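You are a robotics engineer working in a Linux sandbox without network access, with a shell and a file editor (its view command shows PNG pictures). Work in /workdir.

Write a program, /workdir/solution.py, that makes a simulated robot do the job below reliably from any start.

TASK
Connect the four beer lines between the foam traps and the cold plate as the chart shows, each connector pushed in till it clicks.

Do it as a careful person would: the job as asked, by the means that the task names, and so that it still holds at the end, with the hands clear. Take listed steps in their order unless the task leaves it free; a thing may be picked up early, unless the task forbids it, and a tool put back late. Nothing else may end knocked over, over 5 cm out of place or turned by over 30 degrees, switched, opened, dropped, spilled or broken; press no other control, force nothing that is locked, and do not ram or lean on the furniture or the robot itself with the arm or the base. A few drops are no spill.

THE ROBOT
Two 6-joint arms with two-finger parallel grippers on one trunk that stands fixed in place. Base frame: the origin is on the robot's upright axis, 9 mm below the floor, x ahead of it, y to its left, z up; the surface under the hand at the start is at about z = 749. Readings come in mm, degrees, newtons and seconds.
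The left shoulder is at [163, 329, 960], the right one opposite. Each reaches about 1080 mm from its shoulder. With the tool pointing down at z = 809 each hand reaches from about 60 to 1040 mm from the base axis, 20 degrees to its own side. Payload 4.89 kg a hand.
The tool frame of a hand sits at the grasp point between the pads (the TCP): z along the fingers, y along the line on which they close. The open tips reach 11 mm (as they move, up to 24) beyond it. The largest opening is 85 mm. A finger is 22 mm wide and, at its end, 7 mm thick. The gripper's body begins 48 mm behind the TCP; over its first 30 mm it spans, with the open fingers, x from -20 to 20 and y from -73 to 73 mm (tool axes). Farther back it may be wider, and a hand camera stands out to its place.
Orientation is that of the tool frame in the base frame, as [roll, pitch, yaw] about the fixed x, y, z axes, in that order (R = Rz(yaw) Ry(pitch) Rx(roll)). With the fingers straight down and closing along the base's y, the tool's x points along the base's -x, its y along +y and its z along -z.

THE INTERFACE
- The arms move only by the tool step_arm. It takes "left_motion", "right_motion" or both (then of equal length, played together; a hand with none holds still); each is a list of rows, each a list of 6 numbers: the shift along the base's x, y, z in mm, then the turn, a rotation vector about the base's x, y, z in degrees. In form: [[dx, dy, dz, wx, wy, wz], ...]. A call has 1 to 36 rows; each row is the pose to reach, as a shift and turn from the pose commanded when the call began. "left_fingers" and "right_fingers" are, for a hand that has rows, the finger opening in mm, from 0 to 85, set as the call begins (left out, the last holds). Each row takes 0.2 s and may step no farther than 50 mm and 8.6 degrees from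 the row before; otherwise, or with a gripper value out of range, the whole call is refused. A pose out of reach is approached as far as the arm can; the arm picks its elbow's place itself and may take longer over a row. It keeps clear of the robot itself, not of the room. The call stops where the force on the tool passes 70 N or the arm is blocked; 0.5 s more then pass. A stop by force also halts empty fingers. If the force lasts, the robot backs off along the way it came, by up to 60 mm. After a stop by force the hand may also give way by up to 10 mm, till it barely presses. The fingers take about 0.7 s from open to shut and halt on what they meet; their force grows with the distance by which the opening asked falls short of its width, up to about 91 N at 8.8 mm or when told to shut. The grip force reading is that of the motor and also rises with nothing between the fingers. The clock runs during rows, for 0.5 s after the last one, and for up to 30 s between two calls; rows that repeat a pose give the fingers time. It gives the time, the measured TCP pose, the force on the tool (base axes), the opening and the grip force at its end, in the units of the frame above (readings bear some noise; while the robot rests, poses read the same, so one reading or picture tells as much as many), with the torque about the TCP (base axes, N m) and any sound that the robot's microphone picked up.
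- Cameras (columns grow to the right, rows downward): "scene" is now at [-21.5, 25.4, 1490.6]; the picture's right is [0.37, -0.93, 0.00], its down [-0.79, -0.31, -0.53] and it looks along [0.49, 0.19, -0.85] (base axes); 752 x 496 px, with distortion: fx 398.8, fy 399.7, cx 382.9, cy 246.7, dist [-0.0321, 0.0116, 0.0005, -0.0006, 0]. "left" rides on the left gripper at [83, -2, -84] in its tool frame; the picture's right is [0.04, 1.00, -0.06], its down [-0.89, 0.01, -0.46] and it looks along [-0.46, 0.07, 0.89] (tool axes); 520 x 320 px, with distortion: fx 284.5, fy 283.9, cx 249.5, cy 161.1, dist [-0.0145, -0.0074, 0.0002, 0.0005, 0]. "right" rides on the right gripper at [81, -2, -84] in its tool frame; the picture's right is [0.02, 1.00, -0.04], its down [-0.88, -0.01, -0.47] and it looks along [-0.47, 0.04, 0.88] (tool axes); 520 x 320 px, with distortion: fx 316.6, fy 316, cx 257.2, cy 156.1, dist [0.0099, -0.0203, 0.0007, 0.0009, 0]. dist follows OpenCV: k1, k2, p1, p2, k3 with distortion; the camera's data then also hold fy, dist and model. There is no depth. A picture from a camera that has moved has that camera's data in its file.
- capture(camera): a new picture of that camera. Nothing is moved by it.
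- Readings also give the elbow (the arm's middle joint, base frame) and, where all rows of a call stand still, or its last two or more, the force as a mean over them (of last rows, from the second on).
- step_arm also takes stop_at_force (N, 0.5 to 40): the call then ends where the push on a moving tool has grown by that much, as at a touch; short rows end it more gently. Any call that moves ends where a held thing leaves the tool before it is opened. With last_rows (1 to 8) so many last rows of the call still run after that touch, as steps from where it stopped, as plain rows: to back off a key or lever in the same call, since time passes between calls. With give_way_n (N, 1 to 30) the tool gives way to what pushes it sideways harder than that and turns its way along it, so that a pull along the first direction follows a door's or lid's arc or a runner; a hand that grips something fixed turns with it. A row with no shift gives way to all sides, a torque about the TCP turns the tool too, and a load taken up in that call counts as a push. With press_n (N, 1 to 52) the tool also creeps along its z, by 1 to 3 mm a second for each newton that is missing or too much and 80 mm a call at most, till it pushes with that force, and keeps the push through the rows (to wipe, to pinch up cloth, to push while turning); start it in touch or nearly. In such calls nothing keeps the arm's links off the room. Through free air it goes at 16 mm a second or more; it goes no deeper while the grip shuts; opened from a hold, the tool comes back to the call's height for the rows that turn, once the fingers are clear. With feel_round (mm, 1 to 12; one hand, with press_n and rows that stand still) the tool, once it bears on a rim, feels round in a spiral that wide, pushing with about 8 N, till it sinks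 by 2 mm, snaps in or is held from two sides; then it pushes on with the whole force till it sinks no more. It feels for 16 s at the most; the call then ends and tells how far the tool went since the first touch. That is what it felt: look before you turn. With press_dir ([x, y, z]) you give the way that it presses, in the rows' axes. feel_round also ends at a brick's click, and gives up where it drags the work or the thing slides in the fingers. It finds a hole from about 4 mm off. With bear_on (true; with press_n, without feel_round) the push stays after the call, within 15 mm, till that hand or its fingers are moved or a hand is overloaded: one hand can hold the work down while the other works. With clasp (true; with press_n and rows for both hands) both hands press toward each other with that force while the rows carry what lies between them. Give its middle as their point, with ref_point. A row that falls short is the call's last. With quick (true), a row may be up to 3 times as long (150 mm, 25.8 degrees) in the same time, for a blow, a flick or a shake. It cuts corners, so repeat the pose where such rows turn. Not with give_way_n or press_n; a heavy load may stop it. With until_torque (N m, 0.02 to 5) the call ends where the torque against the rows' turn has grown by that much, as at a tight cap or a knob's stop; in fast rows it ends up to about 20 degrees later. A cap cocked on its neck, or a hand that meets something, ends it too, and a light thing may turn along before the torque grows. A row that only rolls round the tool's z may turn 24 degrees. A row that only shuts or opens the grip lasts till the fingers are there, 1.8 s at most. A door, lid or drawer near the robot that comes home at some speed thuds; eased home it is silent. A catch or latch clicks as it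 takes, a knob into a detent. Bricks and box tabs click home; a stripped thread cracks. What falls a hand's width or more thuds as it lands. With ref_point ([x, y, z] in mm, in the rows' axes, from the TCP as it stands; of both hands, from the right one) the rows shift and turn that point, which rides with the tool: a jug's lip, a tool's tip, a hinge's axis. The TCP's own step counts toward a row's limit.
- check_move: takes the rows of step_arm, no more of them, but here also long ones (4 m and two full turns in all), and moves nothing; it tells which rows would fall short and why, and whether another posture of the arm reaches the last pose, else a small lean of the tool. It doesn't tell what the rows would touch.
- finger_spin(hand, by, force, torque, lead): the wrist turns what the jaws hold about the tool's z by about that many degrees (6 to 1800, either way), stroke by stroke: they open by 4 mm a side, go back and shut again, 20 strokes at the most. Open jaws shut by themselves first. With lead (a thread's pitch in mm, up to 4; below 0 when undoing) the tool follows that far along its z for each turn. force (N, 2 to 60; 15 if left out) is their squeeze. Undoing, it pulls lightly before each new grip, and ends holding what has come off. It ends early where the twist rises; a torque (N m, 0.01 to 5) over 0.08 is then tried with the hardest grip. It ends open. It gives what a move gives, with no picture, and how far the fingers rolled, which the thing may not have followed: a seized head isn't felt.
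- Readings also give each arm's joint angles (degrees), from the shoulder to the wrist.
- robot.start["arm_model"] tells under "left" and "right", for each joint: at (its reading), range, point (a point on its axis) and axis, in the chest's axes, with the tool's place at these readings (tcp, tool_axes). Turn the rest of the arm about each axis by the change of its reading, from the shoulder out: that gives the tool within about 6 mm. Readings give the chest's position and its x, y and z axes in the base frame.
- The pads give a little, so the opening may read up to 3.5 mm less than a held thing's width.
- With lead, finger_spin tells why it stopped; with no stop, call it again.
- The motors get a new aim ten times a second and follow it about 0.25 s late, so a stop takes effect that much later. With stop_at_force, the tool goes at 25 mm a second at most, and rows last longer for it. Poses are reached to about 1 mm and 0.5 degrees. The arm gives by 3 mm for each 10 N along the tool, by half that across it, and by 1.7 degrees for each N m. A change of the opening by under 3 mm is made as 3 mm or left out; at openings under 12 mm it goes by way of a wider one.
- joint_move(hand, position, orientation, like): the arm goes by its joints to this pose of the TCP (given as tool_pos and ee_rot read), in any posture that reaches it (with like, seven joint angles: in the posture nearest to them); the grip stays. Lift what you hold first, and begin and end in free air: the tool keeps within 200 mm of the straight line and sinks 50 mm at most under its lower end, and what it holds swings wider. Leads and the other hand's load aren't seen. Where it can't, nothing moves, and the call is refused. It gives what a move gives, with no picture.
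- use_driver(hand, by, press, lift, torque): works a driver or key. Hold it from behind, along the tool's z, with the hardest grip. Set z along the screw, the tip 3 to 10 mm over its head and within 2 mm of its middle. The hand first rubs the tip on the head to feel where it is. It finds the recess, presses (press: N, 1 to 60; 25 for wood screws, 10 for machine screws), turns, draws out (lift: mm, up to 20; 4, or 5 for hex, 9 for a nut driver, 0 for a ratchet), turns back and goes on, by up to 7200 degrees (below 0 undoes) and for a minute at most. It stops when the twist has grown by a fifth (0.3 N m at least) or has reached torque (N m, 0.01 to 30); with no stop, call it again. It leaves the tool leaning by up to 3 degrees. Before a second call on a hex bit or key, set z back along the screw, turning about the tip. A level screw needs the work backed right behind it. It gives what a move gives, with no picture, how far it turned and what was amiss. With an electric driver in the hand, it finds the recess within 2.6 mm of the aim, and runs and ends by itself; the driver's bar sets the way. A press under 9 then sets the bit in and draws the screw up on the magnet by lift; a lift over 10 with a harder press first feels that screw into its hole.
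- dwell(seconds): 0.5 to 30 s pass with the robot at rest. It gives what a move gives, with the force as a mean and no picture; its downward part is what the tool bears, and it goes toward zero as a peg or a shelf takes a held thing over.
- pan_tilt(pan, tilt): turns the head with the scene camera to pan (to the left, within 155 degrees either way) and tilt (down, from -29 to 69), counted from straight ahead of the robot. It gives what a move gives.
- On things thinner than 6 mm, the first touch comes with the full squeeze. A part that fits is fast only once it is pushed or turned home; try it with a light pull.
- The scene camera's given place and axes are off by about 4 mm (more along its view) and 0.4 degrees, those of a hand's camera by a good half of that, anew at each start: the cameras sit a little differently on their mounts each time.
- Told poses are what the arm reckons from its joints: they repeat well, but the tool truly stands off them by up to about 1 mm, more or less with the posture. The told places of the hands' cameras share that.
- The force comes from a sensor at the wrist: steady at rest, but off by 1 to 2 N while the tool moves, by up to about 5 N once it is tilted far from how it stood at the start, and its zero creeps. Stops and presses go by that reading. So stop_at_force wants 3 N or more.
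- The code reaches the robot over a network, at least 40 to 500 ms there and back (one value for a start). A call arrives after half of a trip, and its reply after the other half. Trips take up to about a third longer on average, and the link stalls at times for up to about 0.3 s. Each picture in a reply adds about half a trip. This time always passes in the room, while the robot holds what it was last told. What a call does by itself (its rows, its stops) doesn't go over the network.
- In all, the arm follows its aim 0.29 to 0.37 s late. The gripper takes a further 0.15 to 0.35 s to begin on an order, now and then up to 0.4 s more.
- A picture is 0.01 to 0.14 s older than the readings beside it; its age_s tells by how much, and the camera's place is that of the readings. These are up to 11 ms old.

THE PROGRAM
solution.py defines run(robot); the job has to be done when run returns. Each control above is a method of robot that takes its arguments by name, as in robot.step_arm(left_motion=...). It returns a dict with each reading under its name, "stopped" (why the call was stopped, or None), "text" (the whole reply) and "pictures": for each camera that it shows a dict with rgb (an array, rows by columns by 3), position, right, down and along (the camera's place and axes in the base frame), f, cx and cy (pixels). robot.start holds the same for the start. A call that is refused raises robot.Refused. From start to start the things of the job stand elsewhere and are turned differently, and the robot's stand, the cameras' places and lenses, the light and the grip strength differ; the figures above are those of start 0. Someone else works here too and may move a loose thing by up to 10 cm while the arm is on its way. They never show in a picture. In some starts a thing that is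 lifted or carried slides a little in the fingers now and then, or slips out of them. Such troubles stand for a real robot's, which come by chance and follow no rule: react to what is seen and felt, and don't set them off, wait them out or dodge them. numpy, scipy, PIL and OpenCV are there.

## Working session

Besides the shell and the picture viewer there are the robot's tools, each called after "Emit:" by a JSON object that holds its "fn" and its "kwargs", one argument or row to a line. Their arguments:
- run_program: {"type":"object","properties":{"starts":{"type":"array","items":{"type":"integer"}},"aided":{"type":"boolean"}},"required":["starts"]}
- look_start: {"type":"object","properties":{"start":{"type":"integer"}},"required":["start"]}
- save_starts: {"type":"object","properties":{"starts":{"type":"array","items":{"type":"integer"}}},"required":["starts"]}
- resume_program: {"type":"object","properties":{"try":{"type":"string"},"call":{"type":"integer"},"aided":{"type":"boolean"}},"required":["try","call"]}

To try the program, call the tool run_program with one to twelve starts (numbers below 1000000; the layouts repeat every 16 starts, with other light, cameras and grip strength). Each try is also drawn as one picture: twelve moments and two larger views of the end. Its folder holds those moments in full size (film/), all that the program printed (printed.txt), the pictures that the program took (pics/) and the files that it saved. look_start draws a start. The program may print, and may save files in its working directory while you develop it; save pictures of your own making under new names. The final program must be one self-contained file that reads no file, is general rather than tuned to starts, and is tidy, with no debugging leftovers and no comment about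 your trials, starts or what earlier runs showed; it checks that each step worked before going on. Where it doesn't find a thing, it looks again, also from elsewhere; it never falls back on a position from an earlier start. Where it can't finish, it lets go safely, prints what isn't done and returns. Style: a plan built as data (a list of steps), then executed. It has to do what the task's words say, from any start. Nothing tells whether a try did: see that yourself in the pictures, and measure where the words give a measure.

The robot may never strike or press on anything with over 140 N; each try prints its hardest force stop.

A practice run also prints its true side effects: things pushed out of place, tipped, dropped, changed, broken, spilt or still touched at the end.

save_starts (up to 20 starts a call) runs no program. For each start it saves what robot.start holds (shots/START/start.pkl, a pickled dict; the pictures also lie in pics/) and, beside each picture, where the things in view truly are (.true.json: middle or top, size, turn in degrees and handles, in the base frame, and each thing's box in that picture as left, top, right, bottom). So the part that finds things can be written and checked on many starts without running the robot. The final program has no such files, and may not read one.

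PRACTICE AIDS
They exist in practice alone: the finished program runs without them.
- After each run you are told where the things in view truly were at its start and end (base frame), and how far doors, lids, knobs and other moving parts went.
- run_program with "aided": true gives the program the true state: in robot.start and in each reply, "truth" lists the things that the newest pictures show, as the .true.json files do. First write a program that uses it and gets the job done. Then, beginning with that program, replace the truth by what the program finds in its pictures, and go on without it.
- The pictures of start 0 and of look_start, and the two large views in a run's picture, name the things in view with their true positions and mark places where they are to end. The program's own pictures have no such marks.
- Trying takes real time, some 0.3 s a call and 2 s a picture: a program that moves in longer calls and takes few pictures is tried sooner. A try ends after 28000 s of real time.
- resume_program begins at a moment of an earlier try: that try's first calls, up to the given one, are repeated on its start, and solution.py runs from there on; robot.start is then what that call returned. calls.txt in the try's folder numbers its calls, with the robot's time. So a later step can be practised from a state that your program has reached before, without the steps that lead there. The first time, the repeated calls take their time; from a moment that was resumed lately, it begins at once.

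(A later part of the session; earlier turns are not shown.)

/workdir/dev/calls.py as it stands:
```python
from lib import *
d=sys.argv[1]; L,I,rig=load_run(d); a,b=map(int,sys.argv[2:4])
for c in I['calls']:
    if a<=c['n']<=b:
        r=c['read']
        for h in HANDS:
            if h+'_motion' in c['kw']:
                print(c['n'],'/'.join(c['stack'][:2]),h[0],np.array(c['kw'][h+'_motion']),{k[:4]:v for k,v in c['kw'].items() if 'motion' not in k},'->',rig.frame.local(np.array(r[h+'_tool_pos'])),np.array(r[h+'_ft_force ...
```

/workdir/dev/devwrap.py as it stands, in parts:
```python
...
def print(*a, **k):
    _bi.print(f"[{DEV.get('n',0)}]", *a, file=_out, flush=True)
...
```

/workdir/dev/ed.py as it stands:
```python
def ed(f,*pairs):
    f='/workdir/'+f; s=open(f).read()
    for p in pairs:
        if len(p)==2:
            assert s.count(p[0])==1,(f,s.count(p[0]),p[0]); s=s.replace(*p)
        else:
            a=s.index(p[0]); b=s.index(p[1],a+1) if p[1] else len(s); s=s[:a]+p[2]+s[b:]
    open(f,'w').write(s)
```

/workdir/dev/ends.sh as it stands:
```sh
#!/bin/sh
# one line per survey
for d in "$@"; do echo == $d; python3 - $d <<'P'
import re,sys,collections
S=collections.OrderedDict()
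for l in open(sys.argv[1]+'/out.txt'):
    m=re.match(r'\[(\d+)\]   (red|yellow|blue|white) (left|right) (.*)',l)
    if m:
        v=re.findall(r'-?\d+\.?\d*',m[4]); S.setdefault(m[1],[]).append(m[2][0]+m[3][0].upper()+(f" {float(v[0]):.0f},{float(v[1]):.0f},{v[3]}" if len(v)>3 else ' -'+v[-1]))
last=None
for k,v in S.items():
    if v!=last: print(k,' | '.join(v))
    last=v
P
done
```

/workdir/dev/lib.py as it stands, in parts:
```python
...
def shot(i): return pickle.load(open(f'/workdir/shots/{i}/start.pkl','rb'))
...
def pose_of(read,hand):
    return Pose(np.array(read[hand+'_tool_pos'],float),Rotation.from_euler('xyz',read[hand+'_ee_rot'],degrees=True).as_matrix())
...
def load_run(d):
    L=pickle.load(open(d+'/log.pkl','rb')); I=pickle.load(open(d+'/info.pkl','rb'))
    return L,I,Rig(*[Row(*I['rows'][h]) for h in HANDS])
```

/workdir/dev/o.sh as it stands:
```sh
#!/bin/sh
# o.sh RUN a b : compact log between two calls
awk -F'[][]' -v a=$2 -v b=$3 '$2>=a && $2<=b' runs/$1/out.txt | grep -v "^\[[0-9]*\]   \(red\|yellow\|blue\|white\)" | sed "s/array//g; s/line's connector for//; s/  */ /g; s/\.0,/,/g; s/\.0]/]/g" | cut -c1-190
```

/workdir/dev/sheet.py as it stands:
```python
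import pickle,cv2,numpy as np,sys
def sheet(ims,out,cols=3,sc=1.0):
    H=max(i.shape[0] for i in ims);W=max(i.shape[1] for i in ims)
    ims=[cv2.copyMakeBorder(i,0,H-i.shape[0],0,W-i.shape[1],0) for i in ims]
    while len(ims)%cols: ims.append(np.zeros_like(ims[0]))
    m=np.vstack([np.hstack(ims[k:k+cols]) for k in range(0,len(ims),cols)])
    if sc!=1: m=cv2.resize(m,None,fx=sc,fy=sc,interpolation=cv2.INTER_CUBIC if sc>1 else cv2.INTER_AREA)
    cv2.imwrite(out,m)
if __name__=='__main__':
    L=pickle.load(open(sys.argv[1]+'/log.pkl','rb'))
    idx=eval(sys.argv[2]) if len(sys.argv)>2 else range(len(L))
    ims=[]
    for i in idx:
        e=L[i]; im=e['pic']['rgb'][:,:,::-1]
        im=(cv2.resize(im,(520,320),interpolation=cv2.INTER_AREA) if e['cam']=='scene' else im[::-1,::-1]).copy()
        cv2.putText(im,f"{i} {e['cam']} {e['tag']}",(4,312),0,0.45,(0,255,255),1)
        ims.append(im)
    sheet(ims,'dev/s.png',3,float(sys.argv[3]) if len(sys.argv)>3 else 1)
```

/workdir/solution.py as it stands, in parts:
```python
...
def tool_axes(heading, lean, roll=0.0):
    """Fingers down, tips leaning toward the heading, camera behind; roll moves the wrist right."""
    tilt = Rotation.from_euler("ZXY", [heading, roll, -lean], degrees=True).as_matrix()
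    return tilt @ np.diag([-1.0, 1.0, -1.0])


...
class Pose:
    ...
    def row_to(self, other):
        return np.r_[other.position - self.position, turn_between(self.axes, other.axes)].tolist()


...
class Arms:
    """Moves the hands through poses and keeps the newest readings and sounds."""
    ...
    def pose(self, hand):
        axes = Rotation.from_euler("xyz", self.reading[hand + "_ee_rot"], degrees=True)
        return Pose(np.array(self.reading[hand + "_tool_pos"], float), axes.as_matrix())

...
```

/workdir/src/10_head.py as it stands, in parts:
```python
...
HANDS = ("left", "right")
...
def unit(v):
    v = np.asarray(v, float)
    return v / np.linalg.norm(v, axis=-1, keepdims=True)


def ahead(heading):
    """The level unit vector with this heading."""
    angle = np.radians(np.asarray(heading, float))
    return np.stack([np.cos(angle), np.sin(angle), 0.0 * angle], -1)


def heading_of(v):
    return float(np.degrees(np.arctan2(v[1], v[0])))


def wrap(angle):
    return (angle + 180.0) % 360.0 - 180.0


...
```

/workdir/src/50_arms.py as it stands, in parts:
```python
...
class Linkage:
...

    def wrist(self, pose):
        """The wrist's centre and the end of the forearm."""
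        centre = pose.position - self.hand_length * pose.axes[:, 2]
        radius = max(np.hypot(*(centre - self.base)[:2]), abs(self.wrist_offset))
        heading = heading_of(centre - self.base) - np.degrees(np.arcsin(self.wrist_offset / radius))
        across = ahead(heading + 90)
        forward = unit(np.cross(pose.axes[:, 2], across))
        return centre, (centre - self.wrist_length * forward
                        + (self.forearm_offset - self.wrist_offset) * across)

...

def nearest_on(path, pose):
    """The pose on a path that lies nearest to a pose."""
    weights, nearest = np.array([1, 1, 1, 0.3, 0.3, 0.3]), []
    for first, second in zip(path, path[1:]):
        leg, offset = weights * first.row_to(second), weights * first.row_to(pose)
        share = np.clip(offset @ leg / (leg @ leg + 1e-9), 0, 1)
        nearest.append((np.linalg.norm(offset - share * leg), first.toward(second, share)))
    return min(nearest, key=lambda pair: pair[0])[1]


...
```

```bash
cd /workdir && dev/o.sh 016_start8 555 580 | grep -E "steer|push\+"; dev/o.sh 016_start8 95 135; dev/ends.sh runs/016_start8 | cut -c1-200;  dev/ends.sh runs/016_start26 | cut -c1-200; dev/o.sh 016_start26 285 300; dev/o.sh 016_start26 440 541 | uniq -f1
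```

```text
[556] push+ 12 1.2 [-10.6 -0.6 2.2] []
[563] push+ 12 0.1 [-10.2 -0.3 2.2] []
[567] push+ 12 3.6 [-8.6 0.1 1.7] []
[568] steer 5.6 4.1 [-3.9 1.2 -9.5]
[569] steer 5.2 4.1 [ -3.7 3.3 -20.3]
[570] steer 4.5 3.6 [ -4.3 3.7 -23.2]
[571] push+ 16 3.7 [-16.3 1.6 -16.4] []
[572] push+ 16 4.1 [-15.1 -2.3 -11.7] []
[573] push+ 16 4.7 [-16.4 -1.1 -7.2] []
[574] push+ 16 4.7 [-15.5 -2.2 -5.3] []
[575] push+ 20 7.0 [-12.4 -1.3 -4.5] []
[576] push+ 0 7.0 [-2.4 -0.4 -6.9] []
[100] plan red 3.8 [(11, 0.4), (11, 1.0)] []
[100] plan yellow 7.3 [None, None] [('yellow', 'left', 7.8, 22, 3.2), ('yellow', 'right', 7.8, 0, 5.2)]
[100] plan blue 4.6 [(11, 0.6), (11, 0.2)] []
[100] plan white 20.6 [None, (11, 0.2)] [('white', 'left', 7.8, 11, 3.1)]
[100] STEP take the red ALE
[103] close (([372.7, 413. , 739.1]), ([-0.4, 0.9, 0. ]), 0, 1.46) (11, 29.6, 0.3) [([373, 414, 739], 89), ([373, -51, 741], 79)]
[105] took 6.2 30.0 [0.1 0.1 2.4] [ 1.1 -1. 6.2 -0.2 -0. -0.3]
[107] Trying again: could not take the red ALE: the fingers stand 30 mm apart, 6 mm above their place
[112] plan red 7.6 [(11, 4.2), (11, 1.0)] []
[112] plan yellow 7.7 [None, None] [('yellow', 'left', 7.8, 22, 3.2), ('yellow', 'right', 7.8, 0, 5.2)]
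[112] plan blue 4.6 [(11, 0.7), (11, 0.2)] []
[112] plan white 20.6 [None, (11, 0.2)] [('white', 'left', 7.8, 11, 3.1)]
[112] STEP take the blue PORTER
[115] close (([341.5, 414.5, 739.1]), ([-0.3, 0.8, 0. ]), 1, 1.36) (11, 29.6, 0.4) [([341, 416, 739], 90), ([306, -55, 739], 90)]
[118] took 6.2 29.6 [-0.3 0. 1.7] [ 0.3 -1.5 6.2 0.2 0.1 0. ]
[120] Trying again: could not take the blue PORTER: the fingers stand 30 mm apart, 6 mm above their place
[125] plan red 7.3 [(11, 4.0), (11, 1.0)] []
[125] plan yellow 7.5 [None, None] [('yellow', 'left', 7.8, 22, 3.2), ('yellow', 'right', 7.8, 0, 5.2)]
[125] plan blue 7.7 [(11, 3.3), (11, 0.2)] []
[125] plan white 20.6 [None, (11, 0.2)] [('white', 'left', 7.8, 11, 3.1)]
[125] STEP take the red ALE
[128] close (([373.7, 413.6, 739.1]), ([-0.2, 0.9, 0. ]), 0, 1.49) (11, 29.6, 4.0) [([374, 415, 739], 89), ([373, -51, 741], 79)]
[130] took 6.6 30.0 [1.1 0.6 2.8] [ 0.8 -1.3 6.6 0.3 0.3 -0.4]
[132] Trying again: could not take the red ALE: the fingers stand 30 mm apart, 7 mm above their place
== runs/016_start8
59 rL -28,232,90 | rR -23,-236,-117 | yL -131,319,80 | yR -54,-153,-74 | bL -96,230,107 | bR -144,-236,-119 | wL -187,235,89 | wR -216,-251,-95
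82 rL -25,205,83 | rR -70,-258,-116 | yL -131,319,80 | yR -54,-153,-74 | bL -96,230,107 | bR -144,-236,-119 | wL -187,235,89 | wR -216,-251,-94
100 rL -68,228,102 | rR -76,-233,-125 | yL -131,319,80 | yR -54,-153,-74 | bL -100,230,106 | bR -144,-236,-118 | wL -187,236,90 | wR -216,-251,-95
112 rL -68,228,102 | rR -76,-233,-125 | yL -130,319,80 | yR -54,-153,-73 | bL -99,230,105 | bR -144,-236,-118 | wL -186,235,89 | wR -216,-251,-95
125 rL -67,228,102 | rR -76,-233,-125 | yL -131,319,80 | yR -54,-153,-74 | bL -100,230,106 | bR -144,-236,-118 | wL -187,235,89 | wR -216,-251,-95
137 rL -67,228,102 | rR -76,-233,-125 | yL -131,319,80 | yR -54,-153,-73 | bL -100,230,107 | bR -144,-236,-118 | wL -187,235,89 | wR -216,-251,-94
244 rL -60,228,103 | rR -76,-232,-127 | yL -132,316,83 | yR -56,-153,-63 | wL -187,235,89 | wR -216,-251,-93
263 rL -60,227,102 | rR -75,-234,-134 | yL -148,231,76 | yR -24,-187,-38 | wL -186,236,90 | wR -216,-251,-94
281 rL -96,192,108 | rR -81,-260,-142 | yL -148,231,76 | yR -25,-188,-37 | wL -187,236,90 | wR -216,-251,-94
300 rL -96,193,110 | rR -80,-262,-138 | yL -166,216,81 | yR -23,-219,-34 | wL -187,236,89 | wR -216,-251,-94
318 rL -96,192,109 | rR -81,-262,-139 | yL -144,217,78 | yR -22,-220,-35 | wL -187,235,89 | wR -216,-251,-94
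337 rL -72,202,98 | rR -24,-264,-55 | yL -156,239,93 | yR -121,-246,-70 | wL -187,236,88 | wR -216,-251,-94
447 rL -72,202,98 | rR -24,-264,-55 | wL -187,237,76 | wR -216,-251,-93
604 wL -187,237,76 | wR -216,-251,-94
622 wL -100,250,82 | wR -234,-211,-103
719 wL -155,257,83 | wR -221,-226,-101
== runs/016_start26
62 rL -115,264,99 | rR -117,-217,-83 | yL -242,238,68 | yR -228,-223,-71 | bL -76,283,114 | bR -101,-198,-85 | wL -130,229,118 | wR -40,-243,-90
80 rL -115,264,99 | rR -118,-216,-88 | yL -242,238,68 | yR -228,-223,-71 | bL -76,278,120 | bR -99,-200,-90 | wL -155,215,123 | wR -35,-251,-83
173 rL -115,264,99 | rR -118,-217,-90 | yL -242,238,69 | yR -228,-223,-72 | bL -70,265,120 | bR -99,-213,-92
191 rL -115,265,98 | rR -120,-218,-90 | yL -242,238,69 | yR -228,-223,-71 | bL -60,254,90 | bR -96,-188,-17
285 yL -242,238,68 | yR -228,-223,-71 | bL -24,298,80 | bR -179,-147,-141
305 yL -242,238,69 | yR -228,-223,-71 | bL -28,299,81 | bR -179,-147,-141
325 yL -242,238,68 | yR -228,-223,-71 | bL -28,299,81 | bR -179,-147,-141
441 bL -28,299,81 | bR -179,-147,-141
448 bL -27,299,81 | bR -179,-147,-141
462 bL -28,299,81 | bR -179,-147,-141
476 bL -27,299,81 | bR -179,-147,-141
510 bL -45,10,48 | bR -252,-277,171
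528 bL -66,138,40 | bR -214,-204,-170
[285] plan yellow 11.1 [(11, 1.0), (11, 0.5)] []
[285] plan blue 6.1 [(21, 3.7), (11, 0.2)] []
[285] STEP take the blue PORTER
[288] close (([575.3, 497.7, 743.5]), ([0.6, 2.6, 0. ]), 1, 1.36) (21, 22.6, 3.7) [([574, 497, 745], 97), ([366, 70, 744], 85)]
[292] took -0.9 16.0 [0.2 0. 0.4] [-0.1 0.1 -0.9 0. 0.1 0.1]
[293] STEP take the blue socket 4
[298] Trying again: could not take the blue socket 4: the right hand finds no free way
[441] plan blue 13.5 [(21, 2.5), None] [('blue', 'right', 7.8, 11, 0.2)]
[441] STEP take the blue socket 4
[446] Trying again: could not take the blue socket 4: the right hand finds no free way
[448] plan blue 17.0 [(21, 2.5), None] [('blue', 'right', 7.8, 11, 3.2)]
[448] STEP take the blue socket 4
[453] Trying again: could not take the blue socket 4: the right hand finds no free way
[455] plan blue 19.1 [(21, 2.5), None] [('blue', 'right', 3.5, 11, 3.4)]
[455] STEP take the blue socket 4
[460] Trying again: could not take the blue socket 4: the right hand finds no free way
[462] plan blue 22.5 [(21, 2.5), None] [('blue', 'right', 7.8, 11, 6.2)]
[462] STEP take the blue socket 4
[467] Trying again: could not take the blue socket 4: the right hand finds no free way
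[469] plan blue 24.6 [(21, 2.5), None] [('blue', 'right', 3.5, 11, 6.4)]
[469] STEP take the blue socket 4
[474] Trying again: could not take the blue socket 4: the right hand finds no free way
[476] plan blue 27.2 [(21, 2.5), None] [('blue', 'right', 3.5, 11, 7.5)]
[476] STEP take the blue socket 4
[481] Trying again: could not take the blue socket 4: the right hand finds no free way
[483] plan blue 29.5 [(21, 2.5), None] [('blue', 'right', 3.5, 11, 8.2)]
[483] STEP take the blue socket 4
[488] close (([421.9, 194.5, 739.2]), ([-1. , 0.1, 0. ]), -4, 0.91) (11, 14, 1.8) [([571, 498, 746], 100), ([366, 70, 744], 86)]
[494] took 0.2 5.1 [-0.3 -1. 0.7] [ 0. -0.3 0.2 -0.1 0. 0.2]
[494] STEP lay the blue socket 4 in the clear
[498] lay [-143. -196.9 26.6] [-12.5 -53.7 0. -0. -0. 0.5]
[510] plan blue 26.9 [(11, 0.9), None] [('blue', 'right', 7.8, 11, 1.7)]
[510] STEP take the blue socket 4
[513] close (([281.5, -48.8, 743.5]), ([ 1.3, -0.4, 0. ]), -4, 1.25) (11, 29.6, 1.3) [([520, 212, 744], 85), ([274, -47, 746], 99)]
[517] took -0.3 15.6 [ 0.2 -0.1 0.4] [-0. 0.4 -0.3 -0.1 0.3 0.1]
[517] STEP lay the blue socket 4 in the clear
[519] lay [-203.6 -204.5 26.1] [55.8 66.4 0. -0. -0. 57.2]
[528] plan blue 31.5 [None, None] [('blue', 'left', 7.8, 11, 3.3), ('blue', 'right', 7.8, 11, 1.2)]
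[528] STEP take the blue socket 4
[531] close (([326.4, 20.4, 743.5]), ([ 0.4, -0. , 0. ]), -1, 1.35) (11, 29.6, 1.3) [([519, 349, 748], 108), ([323, 20, 745], 98)]
[535] took 0.5 15.6 [-0.3 -0.3 0.3] [-0.1 0.2 0.4 0.1 0. -0.1]
[535] STEP lay the blue socket 4 in the clear
[537] lay [-203.5 -252.5 26.8] [ 5.3 -50.1 0. -0. 0. 35.3]
[541] Stopped: could not connect the lines: there were too many tries. Not connected: the blue PORTER, the blue line's connector for socket 4.
```

```bash
cd /workdir && cat dev/t_close.py; cat dev/lib.py | head -60
```

```text
# t_close.py RUN n1 n2 ... : picture and its top view, by call number
from lib import *
d=sys.argv[1]; L,I,rig=load_run(d); ims=[]; tc={}
for e in [e for e in L if 'survey' in e['stack']][:2]:
    tc[e['cam']]=TopView(rig.frame,*WORK_AREA,2.0).add(View(e['pic'],e['corr']),hiding(e['read'],rig))
for n in map(int,sys.argv[2:]):
    e=min(L,key=lambda e:abs(e['n']-n)); v=View(e['pic'],e['corr'])
    if 'survey' in e['stack']:
        top=TopView(rig.frame,*WORK_AREA,2.0); sc=1.34
        for f in L:
            if 'survey' in f['stack'] and abs(f['n']-e['n'])<=1: top.add(View(f['pic'],f['corr']),hiding(f['read'],rig),tc[f['cam']])
    else:
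        m=rig.frame.local(pose_of(e['read'],e['cam']).position)[:2]; top=TopView(rig.frame,m-140,m+140,1.0); sc=1.14
        top.add(v,hiding(e['read'],rig),tc[e['cam']])
    im=e['pic']['rgb'][::-1,::-1,::-1].copy(); cv2.putText(im,e['tag'],(4,312),0,.45,(0,255,255))
    ims+=[im,draw_top(top,[p for c in COLOURS for p in top.connectors(c)],sc=sc)]
sheet(ims,'dev/s.png',4,0.9)
import glob,sys,pickle,json,os
sys.path.insert(0,'/workdir/dev')
exec(compile(''.join(open(f).read() for f in sorted(glob.glob('/workdir/src/*.py'))),'src','exec'))
from sheet import sheet
np.set_printoptions(precision=1,suppress=True,linewidth=170,legacy='1.25')
def shots(): return sorted(int(p.split('/')[-2]) for p in glob.glob('/workdir/shots/*/start.pkl'))
def shot(i): return pickle.load(open(f'/workdir/shots/{i}/start.pkl','rb'))
def truth(i):
    seen={}
    for f in glob.glob(f'/workdir/shots/{i}/pics/*.true.json'):
        for t in json.load(open(f))['things']:
            if 'centre' in t: seen[(t['name'],tuple(t['centre']))]=t
    return list(seen.values())
def rect(v,P):
    m=v.project(P).astype('f4'); return cv2.remap(np.clip(v.rgb,0,255).astype('u1')[:,:,::-1],m[...,0],m[...,1],cv2.INTER_CUBIC)
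_rows=pickle.load(open('/workdir/dev/rows.pkl','rb'))
def rig_of(i):
    (a,_),(b,_)=_rows[i]; return Row((a+b)/2,heading_of(a-b)-90)
def pose_of(read,hand):
    return Pose(np.array(read[hand+'_tool_pos'],float),Rotation.from_euler('xyz',read[hand+'_ee_rot'],degrees=True).as_matrix())
def hiding(read,rig):
    return rig.outlines()+[pose_of(read,h).to_base(finger_points(read[h+'_finger_gap'],s)) for h in HANDS for s in(-1,1)]
BGR=dict(red=(0,0,255),yellow=(0,255,255),blue=(255,80,0),white=(255,255,255))
def draw_top(top,pieces=(),T=(),sc=1.5):
    im=(top.seen*60)[...,None]*np.array([.6,1,.6])+ (top.clutter.clip(0,1)*top.seen)[...,None]*np.array([60,-30,60])
    for c in COLOURS: im=im*(1-top.paint[c][...,None])+top.paint[c][...,None]*np.array(BGR[c])
    im=cv2.resize(im.clip(0,255).astype('u1')[::-1,::-1],None,fx=sc,fy=sc)
    def px(p):
        i=(top.frame.local(p)[:2]-top.low)/top.cell; return (int(im.shape[1]-(i[1]+.5)*sc),int(im.shape[0]-(i[0]+.5)*sc))
    for p in pieces:
        cv2.line(im,px(p.centre),px(p.point(35)),(0,255,0),1); cv2.circle(im,px(p.centre),2,(0,160,0),-1); cv2.putText(im,f'{p.score:.2f}',px(p.point(0,14)),0,.35,BGR[p.colour])
    for p in T: cv2.circle(im,px(p.centre),1,(0,0,0) if p.score>.4 else (0,255,0),-1)
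    return im
def load_run(d):
    L=pickle.load(open(d+'/log.pkl','rb')); I=pickle.load(open(d+'/info.pkl','rb'))
    return L,I,Rig(*[Row(*I['rows'][h]) for h in HANDS])
```

```bash
cd /workdir && python3 dev/calls.py runs/016_start8 103 106 120 | cut -c1-260; python3 dev/calls.py runs/016_start8 116 119 120 | cut -c1-260;python3 dev/calls.py runs/016_start8 138 146 120 | cut -c1-260; python3 dev/calls.py runs/014_start8 102 106 120 | cut -c1-260; python3 - <<'EOF'
import sys; sys.path.insert(0,'dev')
from lib import *
L,I,rig=load_run('runs/016_start8')
for c in I['calls']:
    if c['n'] in (104,105,118,130): print(c['n'],{k:v for k,v in c['read'].items() if k.startswith('left')})
print(rig.frame.middle, rig.frame.heading)
L,I,rig=load_run('runs/016_start26'); print(rig.frame.middle, rig.frame.heading)
EOF
sed -n 441,447p runs/016_start26/calls.txt | cut -c1-600; python3 dev/t_close.py runs/016_start8 103 115
```

```text
104 close_on/take l [ -3.1  12.8 -87.8   0.   -0.   -0.1] {'left': 29.6} -> [-66.5 219.5  42.2] [-0.2  0.1  0.8] 30.0  
105 close_on/take l [ -0.6   2.7 -15.9  -0.2  -0.   -0.2] {'stop': 7} -> [-66.  221.2  32.5] [0.1 0.1 2.4] 30.0  stopped in row 6 (left hand): the force on the tool changed by as much as was asked; the commanded pose now lies on the 
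106 set_fingers/rise l [0. 0. 0. 0. 0. 0.] {'left': 29.6} -> [-66.2 221.1  32.6] [0.2 0.2 1.5] 30.0  
116 close_on/take l [ -3.7  12.5 -87.8   0.   -0.    0.6] {'left': 29.6} -> [-96.3 220.9  42.2] [-0.3 -0.4  1. ] 29.6  
117 settle/close_on l [-0.5  0.5 -0.1  0.2  0.1  0. ] {} -> [-97.1 221.8  42. ] [-0.4 -0.1  0.1] 29.6  
118 close_on/take l [ -0.7   2.6 -15.7   0.3   0.2   0. ] {'stop': 7} -> [-97.5 222.9  32.5] [-0.3  0.   1.7] 29.6  stopped in row 6 (left hand): the force on the tool changed by as much as was asked; the commanded pose now lies on the 
119 set_fingers/rise l [0. 0. 0. 0. 0. 0.] {'left': 29.6} -> [-97.4 222.9  32.6] [0.2 0.1 1.5] 29.6  
139 travel/see_piece l [   3.7   34.5 -178.    26.3  -18.9  104.1] {'left': 36.0} -> [-93.9 208.  129.9] [0.  0.  1.3] 36.4  
141 close_on/take l [ -3.7  12.7 -87.8   0.   -0.    0. ] {'left': 29.6} -> [-97.1 221.4  42. ] [-0.2  0.   1. ] 29.6  
142 close_on/take l [ -1.2   2.9 -15.7  -0.    0.1   0.4] {'stop': 7} -> [-98.4 224.3  25.6] [-0.2 -0.2  0.5] 29.6  
143 close_on/take l [ 0.  0.  0.  0.  0. -0.] {'left': 0.0} -> [-98.3 224.3  25.9] [-0.1  0.8  0.9] 15.6  
144 close_on/take l [0. 0. 0. 0. 0. 0.] {} -> [-98.3 224.3  25.9] [-0.3 -0.3  0.4] 15.6  
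102 travel/look_closely l [   3.8   34.2 -178.    25.9  -19.2  102.6] {'left': 36.0} -> [-93.6 208.6 130.2] [ 0.4 -0.5  0.8] 36.0  
104 close_on/take l [ -4.2  13.4 -87.8  -0.   -0.    0.5] {'left': 29.6} -> [-97.6 221.9  42.5] [0.3 0.3 1. ] 29.1  
105 close_on/take l [ -1.1   2.8 -16.1   0.   -0.1  -0. ] {'stop': 7} -> [-98.6 224.8  26.2] [-0.5  0.   0.8] 29.1  
106 close_on/take l [0. 0. 0. 0. 0. 0.] {'left': 0.0} -> [-98.5 224.8  26.3] [-0.3  0.3  1.3] 15.6  
104 {'left_tool_pos': [374.7, 403.9, 773.5], 'left_ee_rot': [-180.0, 11.2, -76.9], 'left_ft_force': [-0.2, 0.1, 0.8], 'left_wrist_torque': [-0.01, -0.05, 0.0], 'left_finger_gap': 30.0, 'left_grasp_force': 0.0, 'left_joint angles': [-13.1, 9.4, 0.0, 150.7, 160.1, 101.2, 90.1], 'left_elbow': [129.1, 429.0, 1379.2], "left joints allow a turn about the tool's z of": [260.0, -80.0]}
105 {'left_tool_pos': [375.2, 405.6, 763.8], 'left_ee_rot': [-180.0, 10.8, -77.4], 'left_ft_force': [0.1, 0.1, 2.4], 'left_wrist_torque': [0.04, 0.0, 0.0], 'left_finger_gap': 30.0, 'left_grasp_force': 0.0, 'left_joint angles': [-13.7, 11.9, 0.0, 151.2, 163.3, 100.8, 88.9], 'left_elbow': [147.2, 434.0, 1376.0], "left joints allow a turn about the tool's z of": [260.0, -80.0]}
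118 {'left_tool_pos': [343.7, 406.7, 763.8], 'left_ee_rot': [180.0, 11.2, -73.1], 'left_ft_force': [-0.3, 0.0, 1.7], 'left_wrist_torque': [0.02, -0.02, 0.01], 'left_finger_gap': 29.6, 'left_grasp_force': 0.1, 'left_joint angles': [-15.2, 9.1, 0.0, 155.5, 164.2, 101.2, 91.7], 'left_elbow': [127.1, 430.8, 1380.0], "left joints allow a turn about the tool's z of": [260.0, -80.0]}
130 {'left_tool_pos': [374.1, 405.1, 765.7], 'left_ee_rot': [-174.1, 11.3, -75.9], 'left_ft_force': [1.1, 0.6, 2.8], 'left_wrist_torque': [0.0, 0.1, 0.02], 'left_finger_gap': 30.0, 'left_grasp_force': 0.1, 'left_joint angles': [-13.2, 12.8, 0.0, 154.8, 173.4, 101.3, 89.7], 'left_elbow': [153.0, 435.0, 1374.0], "left joints allow a turn about the tool's z of": [260.0, -80.0]}
[445.5 185.7 731.3] 1.1070662602281516
[563.3 196.7 735.7] -6.892739260898622
441 564.7 s capture
442 565.1 s check_move
443 565.2 s check_move
444 565.3 s check_move
445 565.5 s check_move
446 565.6 s check_move
447 565.7 s capture
```

View /workdir/dev/s.png

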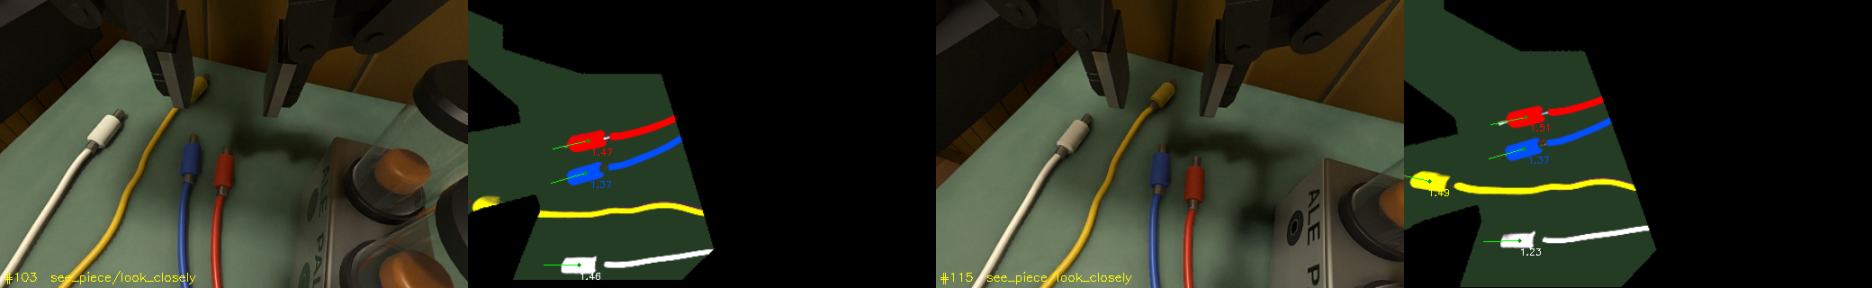

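```bash
cd /workdir && cat src/*.py > solution.py && cat >> solution.py <<'EOF'
def run(robot):
    arms = Arms.__new__(Arms); arms.robot, arms.reading = robot, robot.start
    p = arms.pose("right")
    print(p.position, robot.start["right_joint angles"])
    for heading in (-100, -120, -130, -140, -148):
        g = Pose(np.array([385., 82, 865]), tool_axes(heading, 11))
        print(heading, robot.check_move(right_motion=[p.row_to(p), p.row_to(g), p.row_to(g)])["text"][:700])
EOF
python3 - <<'EOF'
import pickle
s=pickle.load(open('/workdir/shots/26/start.pkl','rb'))
for h in ('left','right'): print(s['arm_model'][h]['range'], s['arm_model'][h]['at'])
EOF
```

```text
[[-170.0, 170.0], [-95.0, 112.0], [0.0, 0.0], [2.0, 164.0], [-66.0, 273.0], [-170.0, 170.0], [-175.0, 175.0]] [-18.19, -0.33, 0.0, 109.52, 109.2, 90.02, -18.21]
[[-170.0, 170.0], [-95.0, 112.0], [0.0, 0.0], [2.0, 164.0], [-66.0, 273.0], [-170.0, 170.0], [-175.0, 175.0]] [28.53, 20.92, 0.0, 74.07, 95.05, 89.91, 28.49]
```

Emit:
{"fn": "resume_program", "kwargs": {
  "try": "016_start26",
  "call": 60
}}

```text
start 26: the program ran to its end; ended at 60 s after 5 calls; force stops 0; side effects: none; picture: runs/017_start26/film.png
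truly, at the start (base frame, mm): red beer line middle [457.0, 234.0, 739.0]; red connector middle [480.0, 475.0, 743.0], turned 0.0 degrees; red connector middle [420.0, -7.0, 743.0], turned -8.0 degrees; yellow beer line middle [297.0, 236.0, 721.0]; yellow connector middle [354.0, 464.0, 745.0], turned -38.0 degrees; yellow connector middle [312.0, -1.0, 743.0], turned -167.0 degrees; blue beer line middle [480.0, 249.0, 743.0]; blue connector middle [520.0, 489.0, 743.0], turned 19.0 degrees; blue connector middle [438.0, 8.0, 743.0], turned 175.0 degrees; white beer line middle [503.0, 204.0, 741.0]; white connector middle [461.0, 442.0, 744.0], turned 51.0 degrees; white connector middle [494.0, -41.0, 743.0], turned 172.0 degrees; shortbread box middle [555.0, -148.0, 755.0], turned -116.0 degrees; whisky box middle [463.0, -179.0, 753.0], turned -98.0 degrees; whisky box middle [397.0, -134.0, 753.0], turned -88.0 degrees; tweed purse middle [688.0, -170.0, 747.0]
truly, at the end (base frame, mm): red beer line middle [457.0, 234.0, 739.0]; red connector middle [480.0, 475.0, 743.0], turned 0.0 degrees; red connector middle [420.0, -7.0, 743.0], turned -8.0 degrees; yellow beer line middle [297.0, 236.0, 721.0]; yellow connector middle [354.0, 464.0, 745.0], turned -38.0 degrees; yellow connector middle [312.0, -1.0, 743.0], turned -167.0 degrees; blue beer line middle [480.0, 249.0, 743.0]; blue connector middle [520.0, 489.0, 743.0], turned 19.0 degrees; blue connector middle [438.0, 8.0, 743.0], turned 175.0 degrees; white beer line middle [503.0, 204.0, 741.0]; white connector middle [461.0, 442.0, 744.0], turned 51.0 degrees; white connector middle [494.0, -41.0, 743.0], turned 172.0 degrees; whisky box middle [397.0, -134.0, 753.0], turned -88.0 degrees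; shortbread box middle [555.0, -148.0, 755.0], turned -116.0 degrees; whisky box middle [463.0, -179.0, 753.0], turned -98.0 degrees; whisky box middle [318.0, -220.0, 753.0], turned -60.0 degrees
[ 440.6   42.8 1047.4] [33.1, 19.4, 0.0, 79.3, 85.4, 79.0, 38.6]
-100 every row is in reach
-120 every row is in reach
-130 every row is in reach
-140 right hand would fall short: row 2, 3 (row 2: joint 6 at its end (1 is at the shoulder); short by 11.0 mm and 8.0 degrees; no clear posture reaches the last pose from here; it does with the tool turned by [10.0, -11.0, 0.0] degrees about the base axes)
-148 right hand would fall short: row 2, 3 (row 2: joint 6 at its end (1 is at the shoulder); short by 20.0 mm and 14.0 degrees; another posture of the arm reaches the last pose)
```

```bash
cd /workdir && PYTHONPATH=dev:$PYTHONPATH python3 - <<'EOF'
from ed import ed
ed('src/50_arms.py',('    def wrist(self, pose):','def nearest_on','''    def bearing(self, pose):
        """The wrist's centre, and the heading of the upright plane in which the arm bends."""
        centre = pose.position - self.hand_length * pose.axes[:, 2]
        radius = max(np.hypot(*(centre - self.base)[:2]), abs(self.wrist_offset))
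        offset = np.degrees(np.arcsin(self.wrist_offset / radius))
        return centre, heading_of(centre - self.base) - offset

    def wrist(self, pose):
        """The wrist's centre and the end of the forearm."""
        centre, heading = self.bearing(pose)
        across = ahead(heading + 90)
        forward = unit(np.cross(pose.axes[:, 2], across))
        return centre, (centre - self.wrist_length * forward
                        + (self.forearm_offset - self.wrist_offset) * across)

    def reaches(self, pose):
        """Neither folded against its own base, nor stretched straight, nor twisted to its stop."""
        centre, forearm = self.wrist(pose)
        twist = wrap(heading_of(pose.axes[:, 1]) - 90) - self.bearing(pose)[1]
        return (np.hypot(*(centre - self.base)[:2]) > 228
                and np.linalg.norm(centre - self.shoulder) > 290
                and np.linalg.norm(forearm - self.base) < self.length - 6 and abs(twist) < 168)


'''))
EOF
python3 - <<'EOF'
import sys; sys.path.insert(0,'/workdir/dev')
from lib import *
s=shot(26); arms=Arms(type('R',(),{'start':s}))
for h in HANDS:
    R=[]
    for d in glob.glob('/workdir/runs/01[346]*'):
        I=pickle.load(open(d+'/info.pkl','rb'))
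        for c in I['calls']:
            p=pose_of(c['read'],h); j=c['read'][h+'_joint angles']
            R.append((wrap(heading_of(p.axes[:,1])-90)-arms.linkage[h].bearing(p)[1],j[6],j[0],arms.linkage[h].bearing(p)[1],j[4],j[5],j[3]))
    R=np.array(R); e=R[:,0]+R[:,1]; e2=R[:,0]-R[:,1]
    print(h,np.percentile(e,[0,1,50,99,100]),np.percentile(e2,[0,1,50,99,100]),R.min(0),R.max(0),R[0], arms.linkage[h].base)
EOF
```

```text
left [-313.9  -57.4  -16.2  203.8  241.1] [-5.9 -2.1 -0.4  4.   7. ] [-157.5 -156.4  -53.3  -29.    39.5   62.7   14.4] [117.6 123.5  29.   53.4 217.8 130.6 158.4] [-10.5 -10.  -14.8  14.8  83.3  93.2 109. ] [ 60.2 419.9 960. ]
right [-6.4 -1.4 -0.5  1.2  5.8] [-344.8 -317.2  -82.1   -9.1  194.5] [-172.3  -97.3   -4.7   -4.7   54.4   68.9   12.1] [ 97.2 172.5  59.6  59.6 180.8 116.7 143.1] [-30.4  29.4  34.7  34.7  82.   81.9  74.1] [  60.2 -420.1  960. ]
```

```bash
cd /workdir && python3 dev/t_close.py runs/015_start26 61 62 546 547
```

```text
(no output)
```

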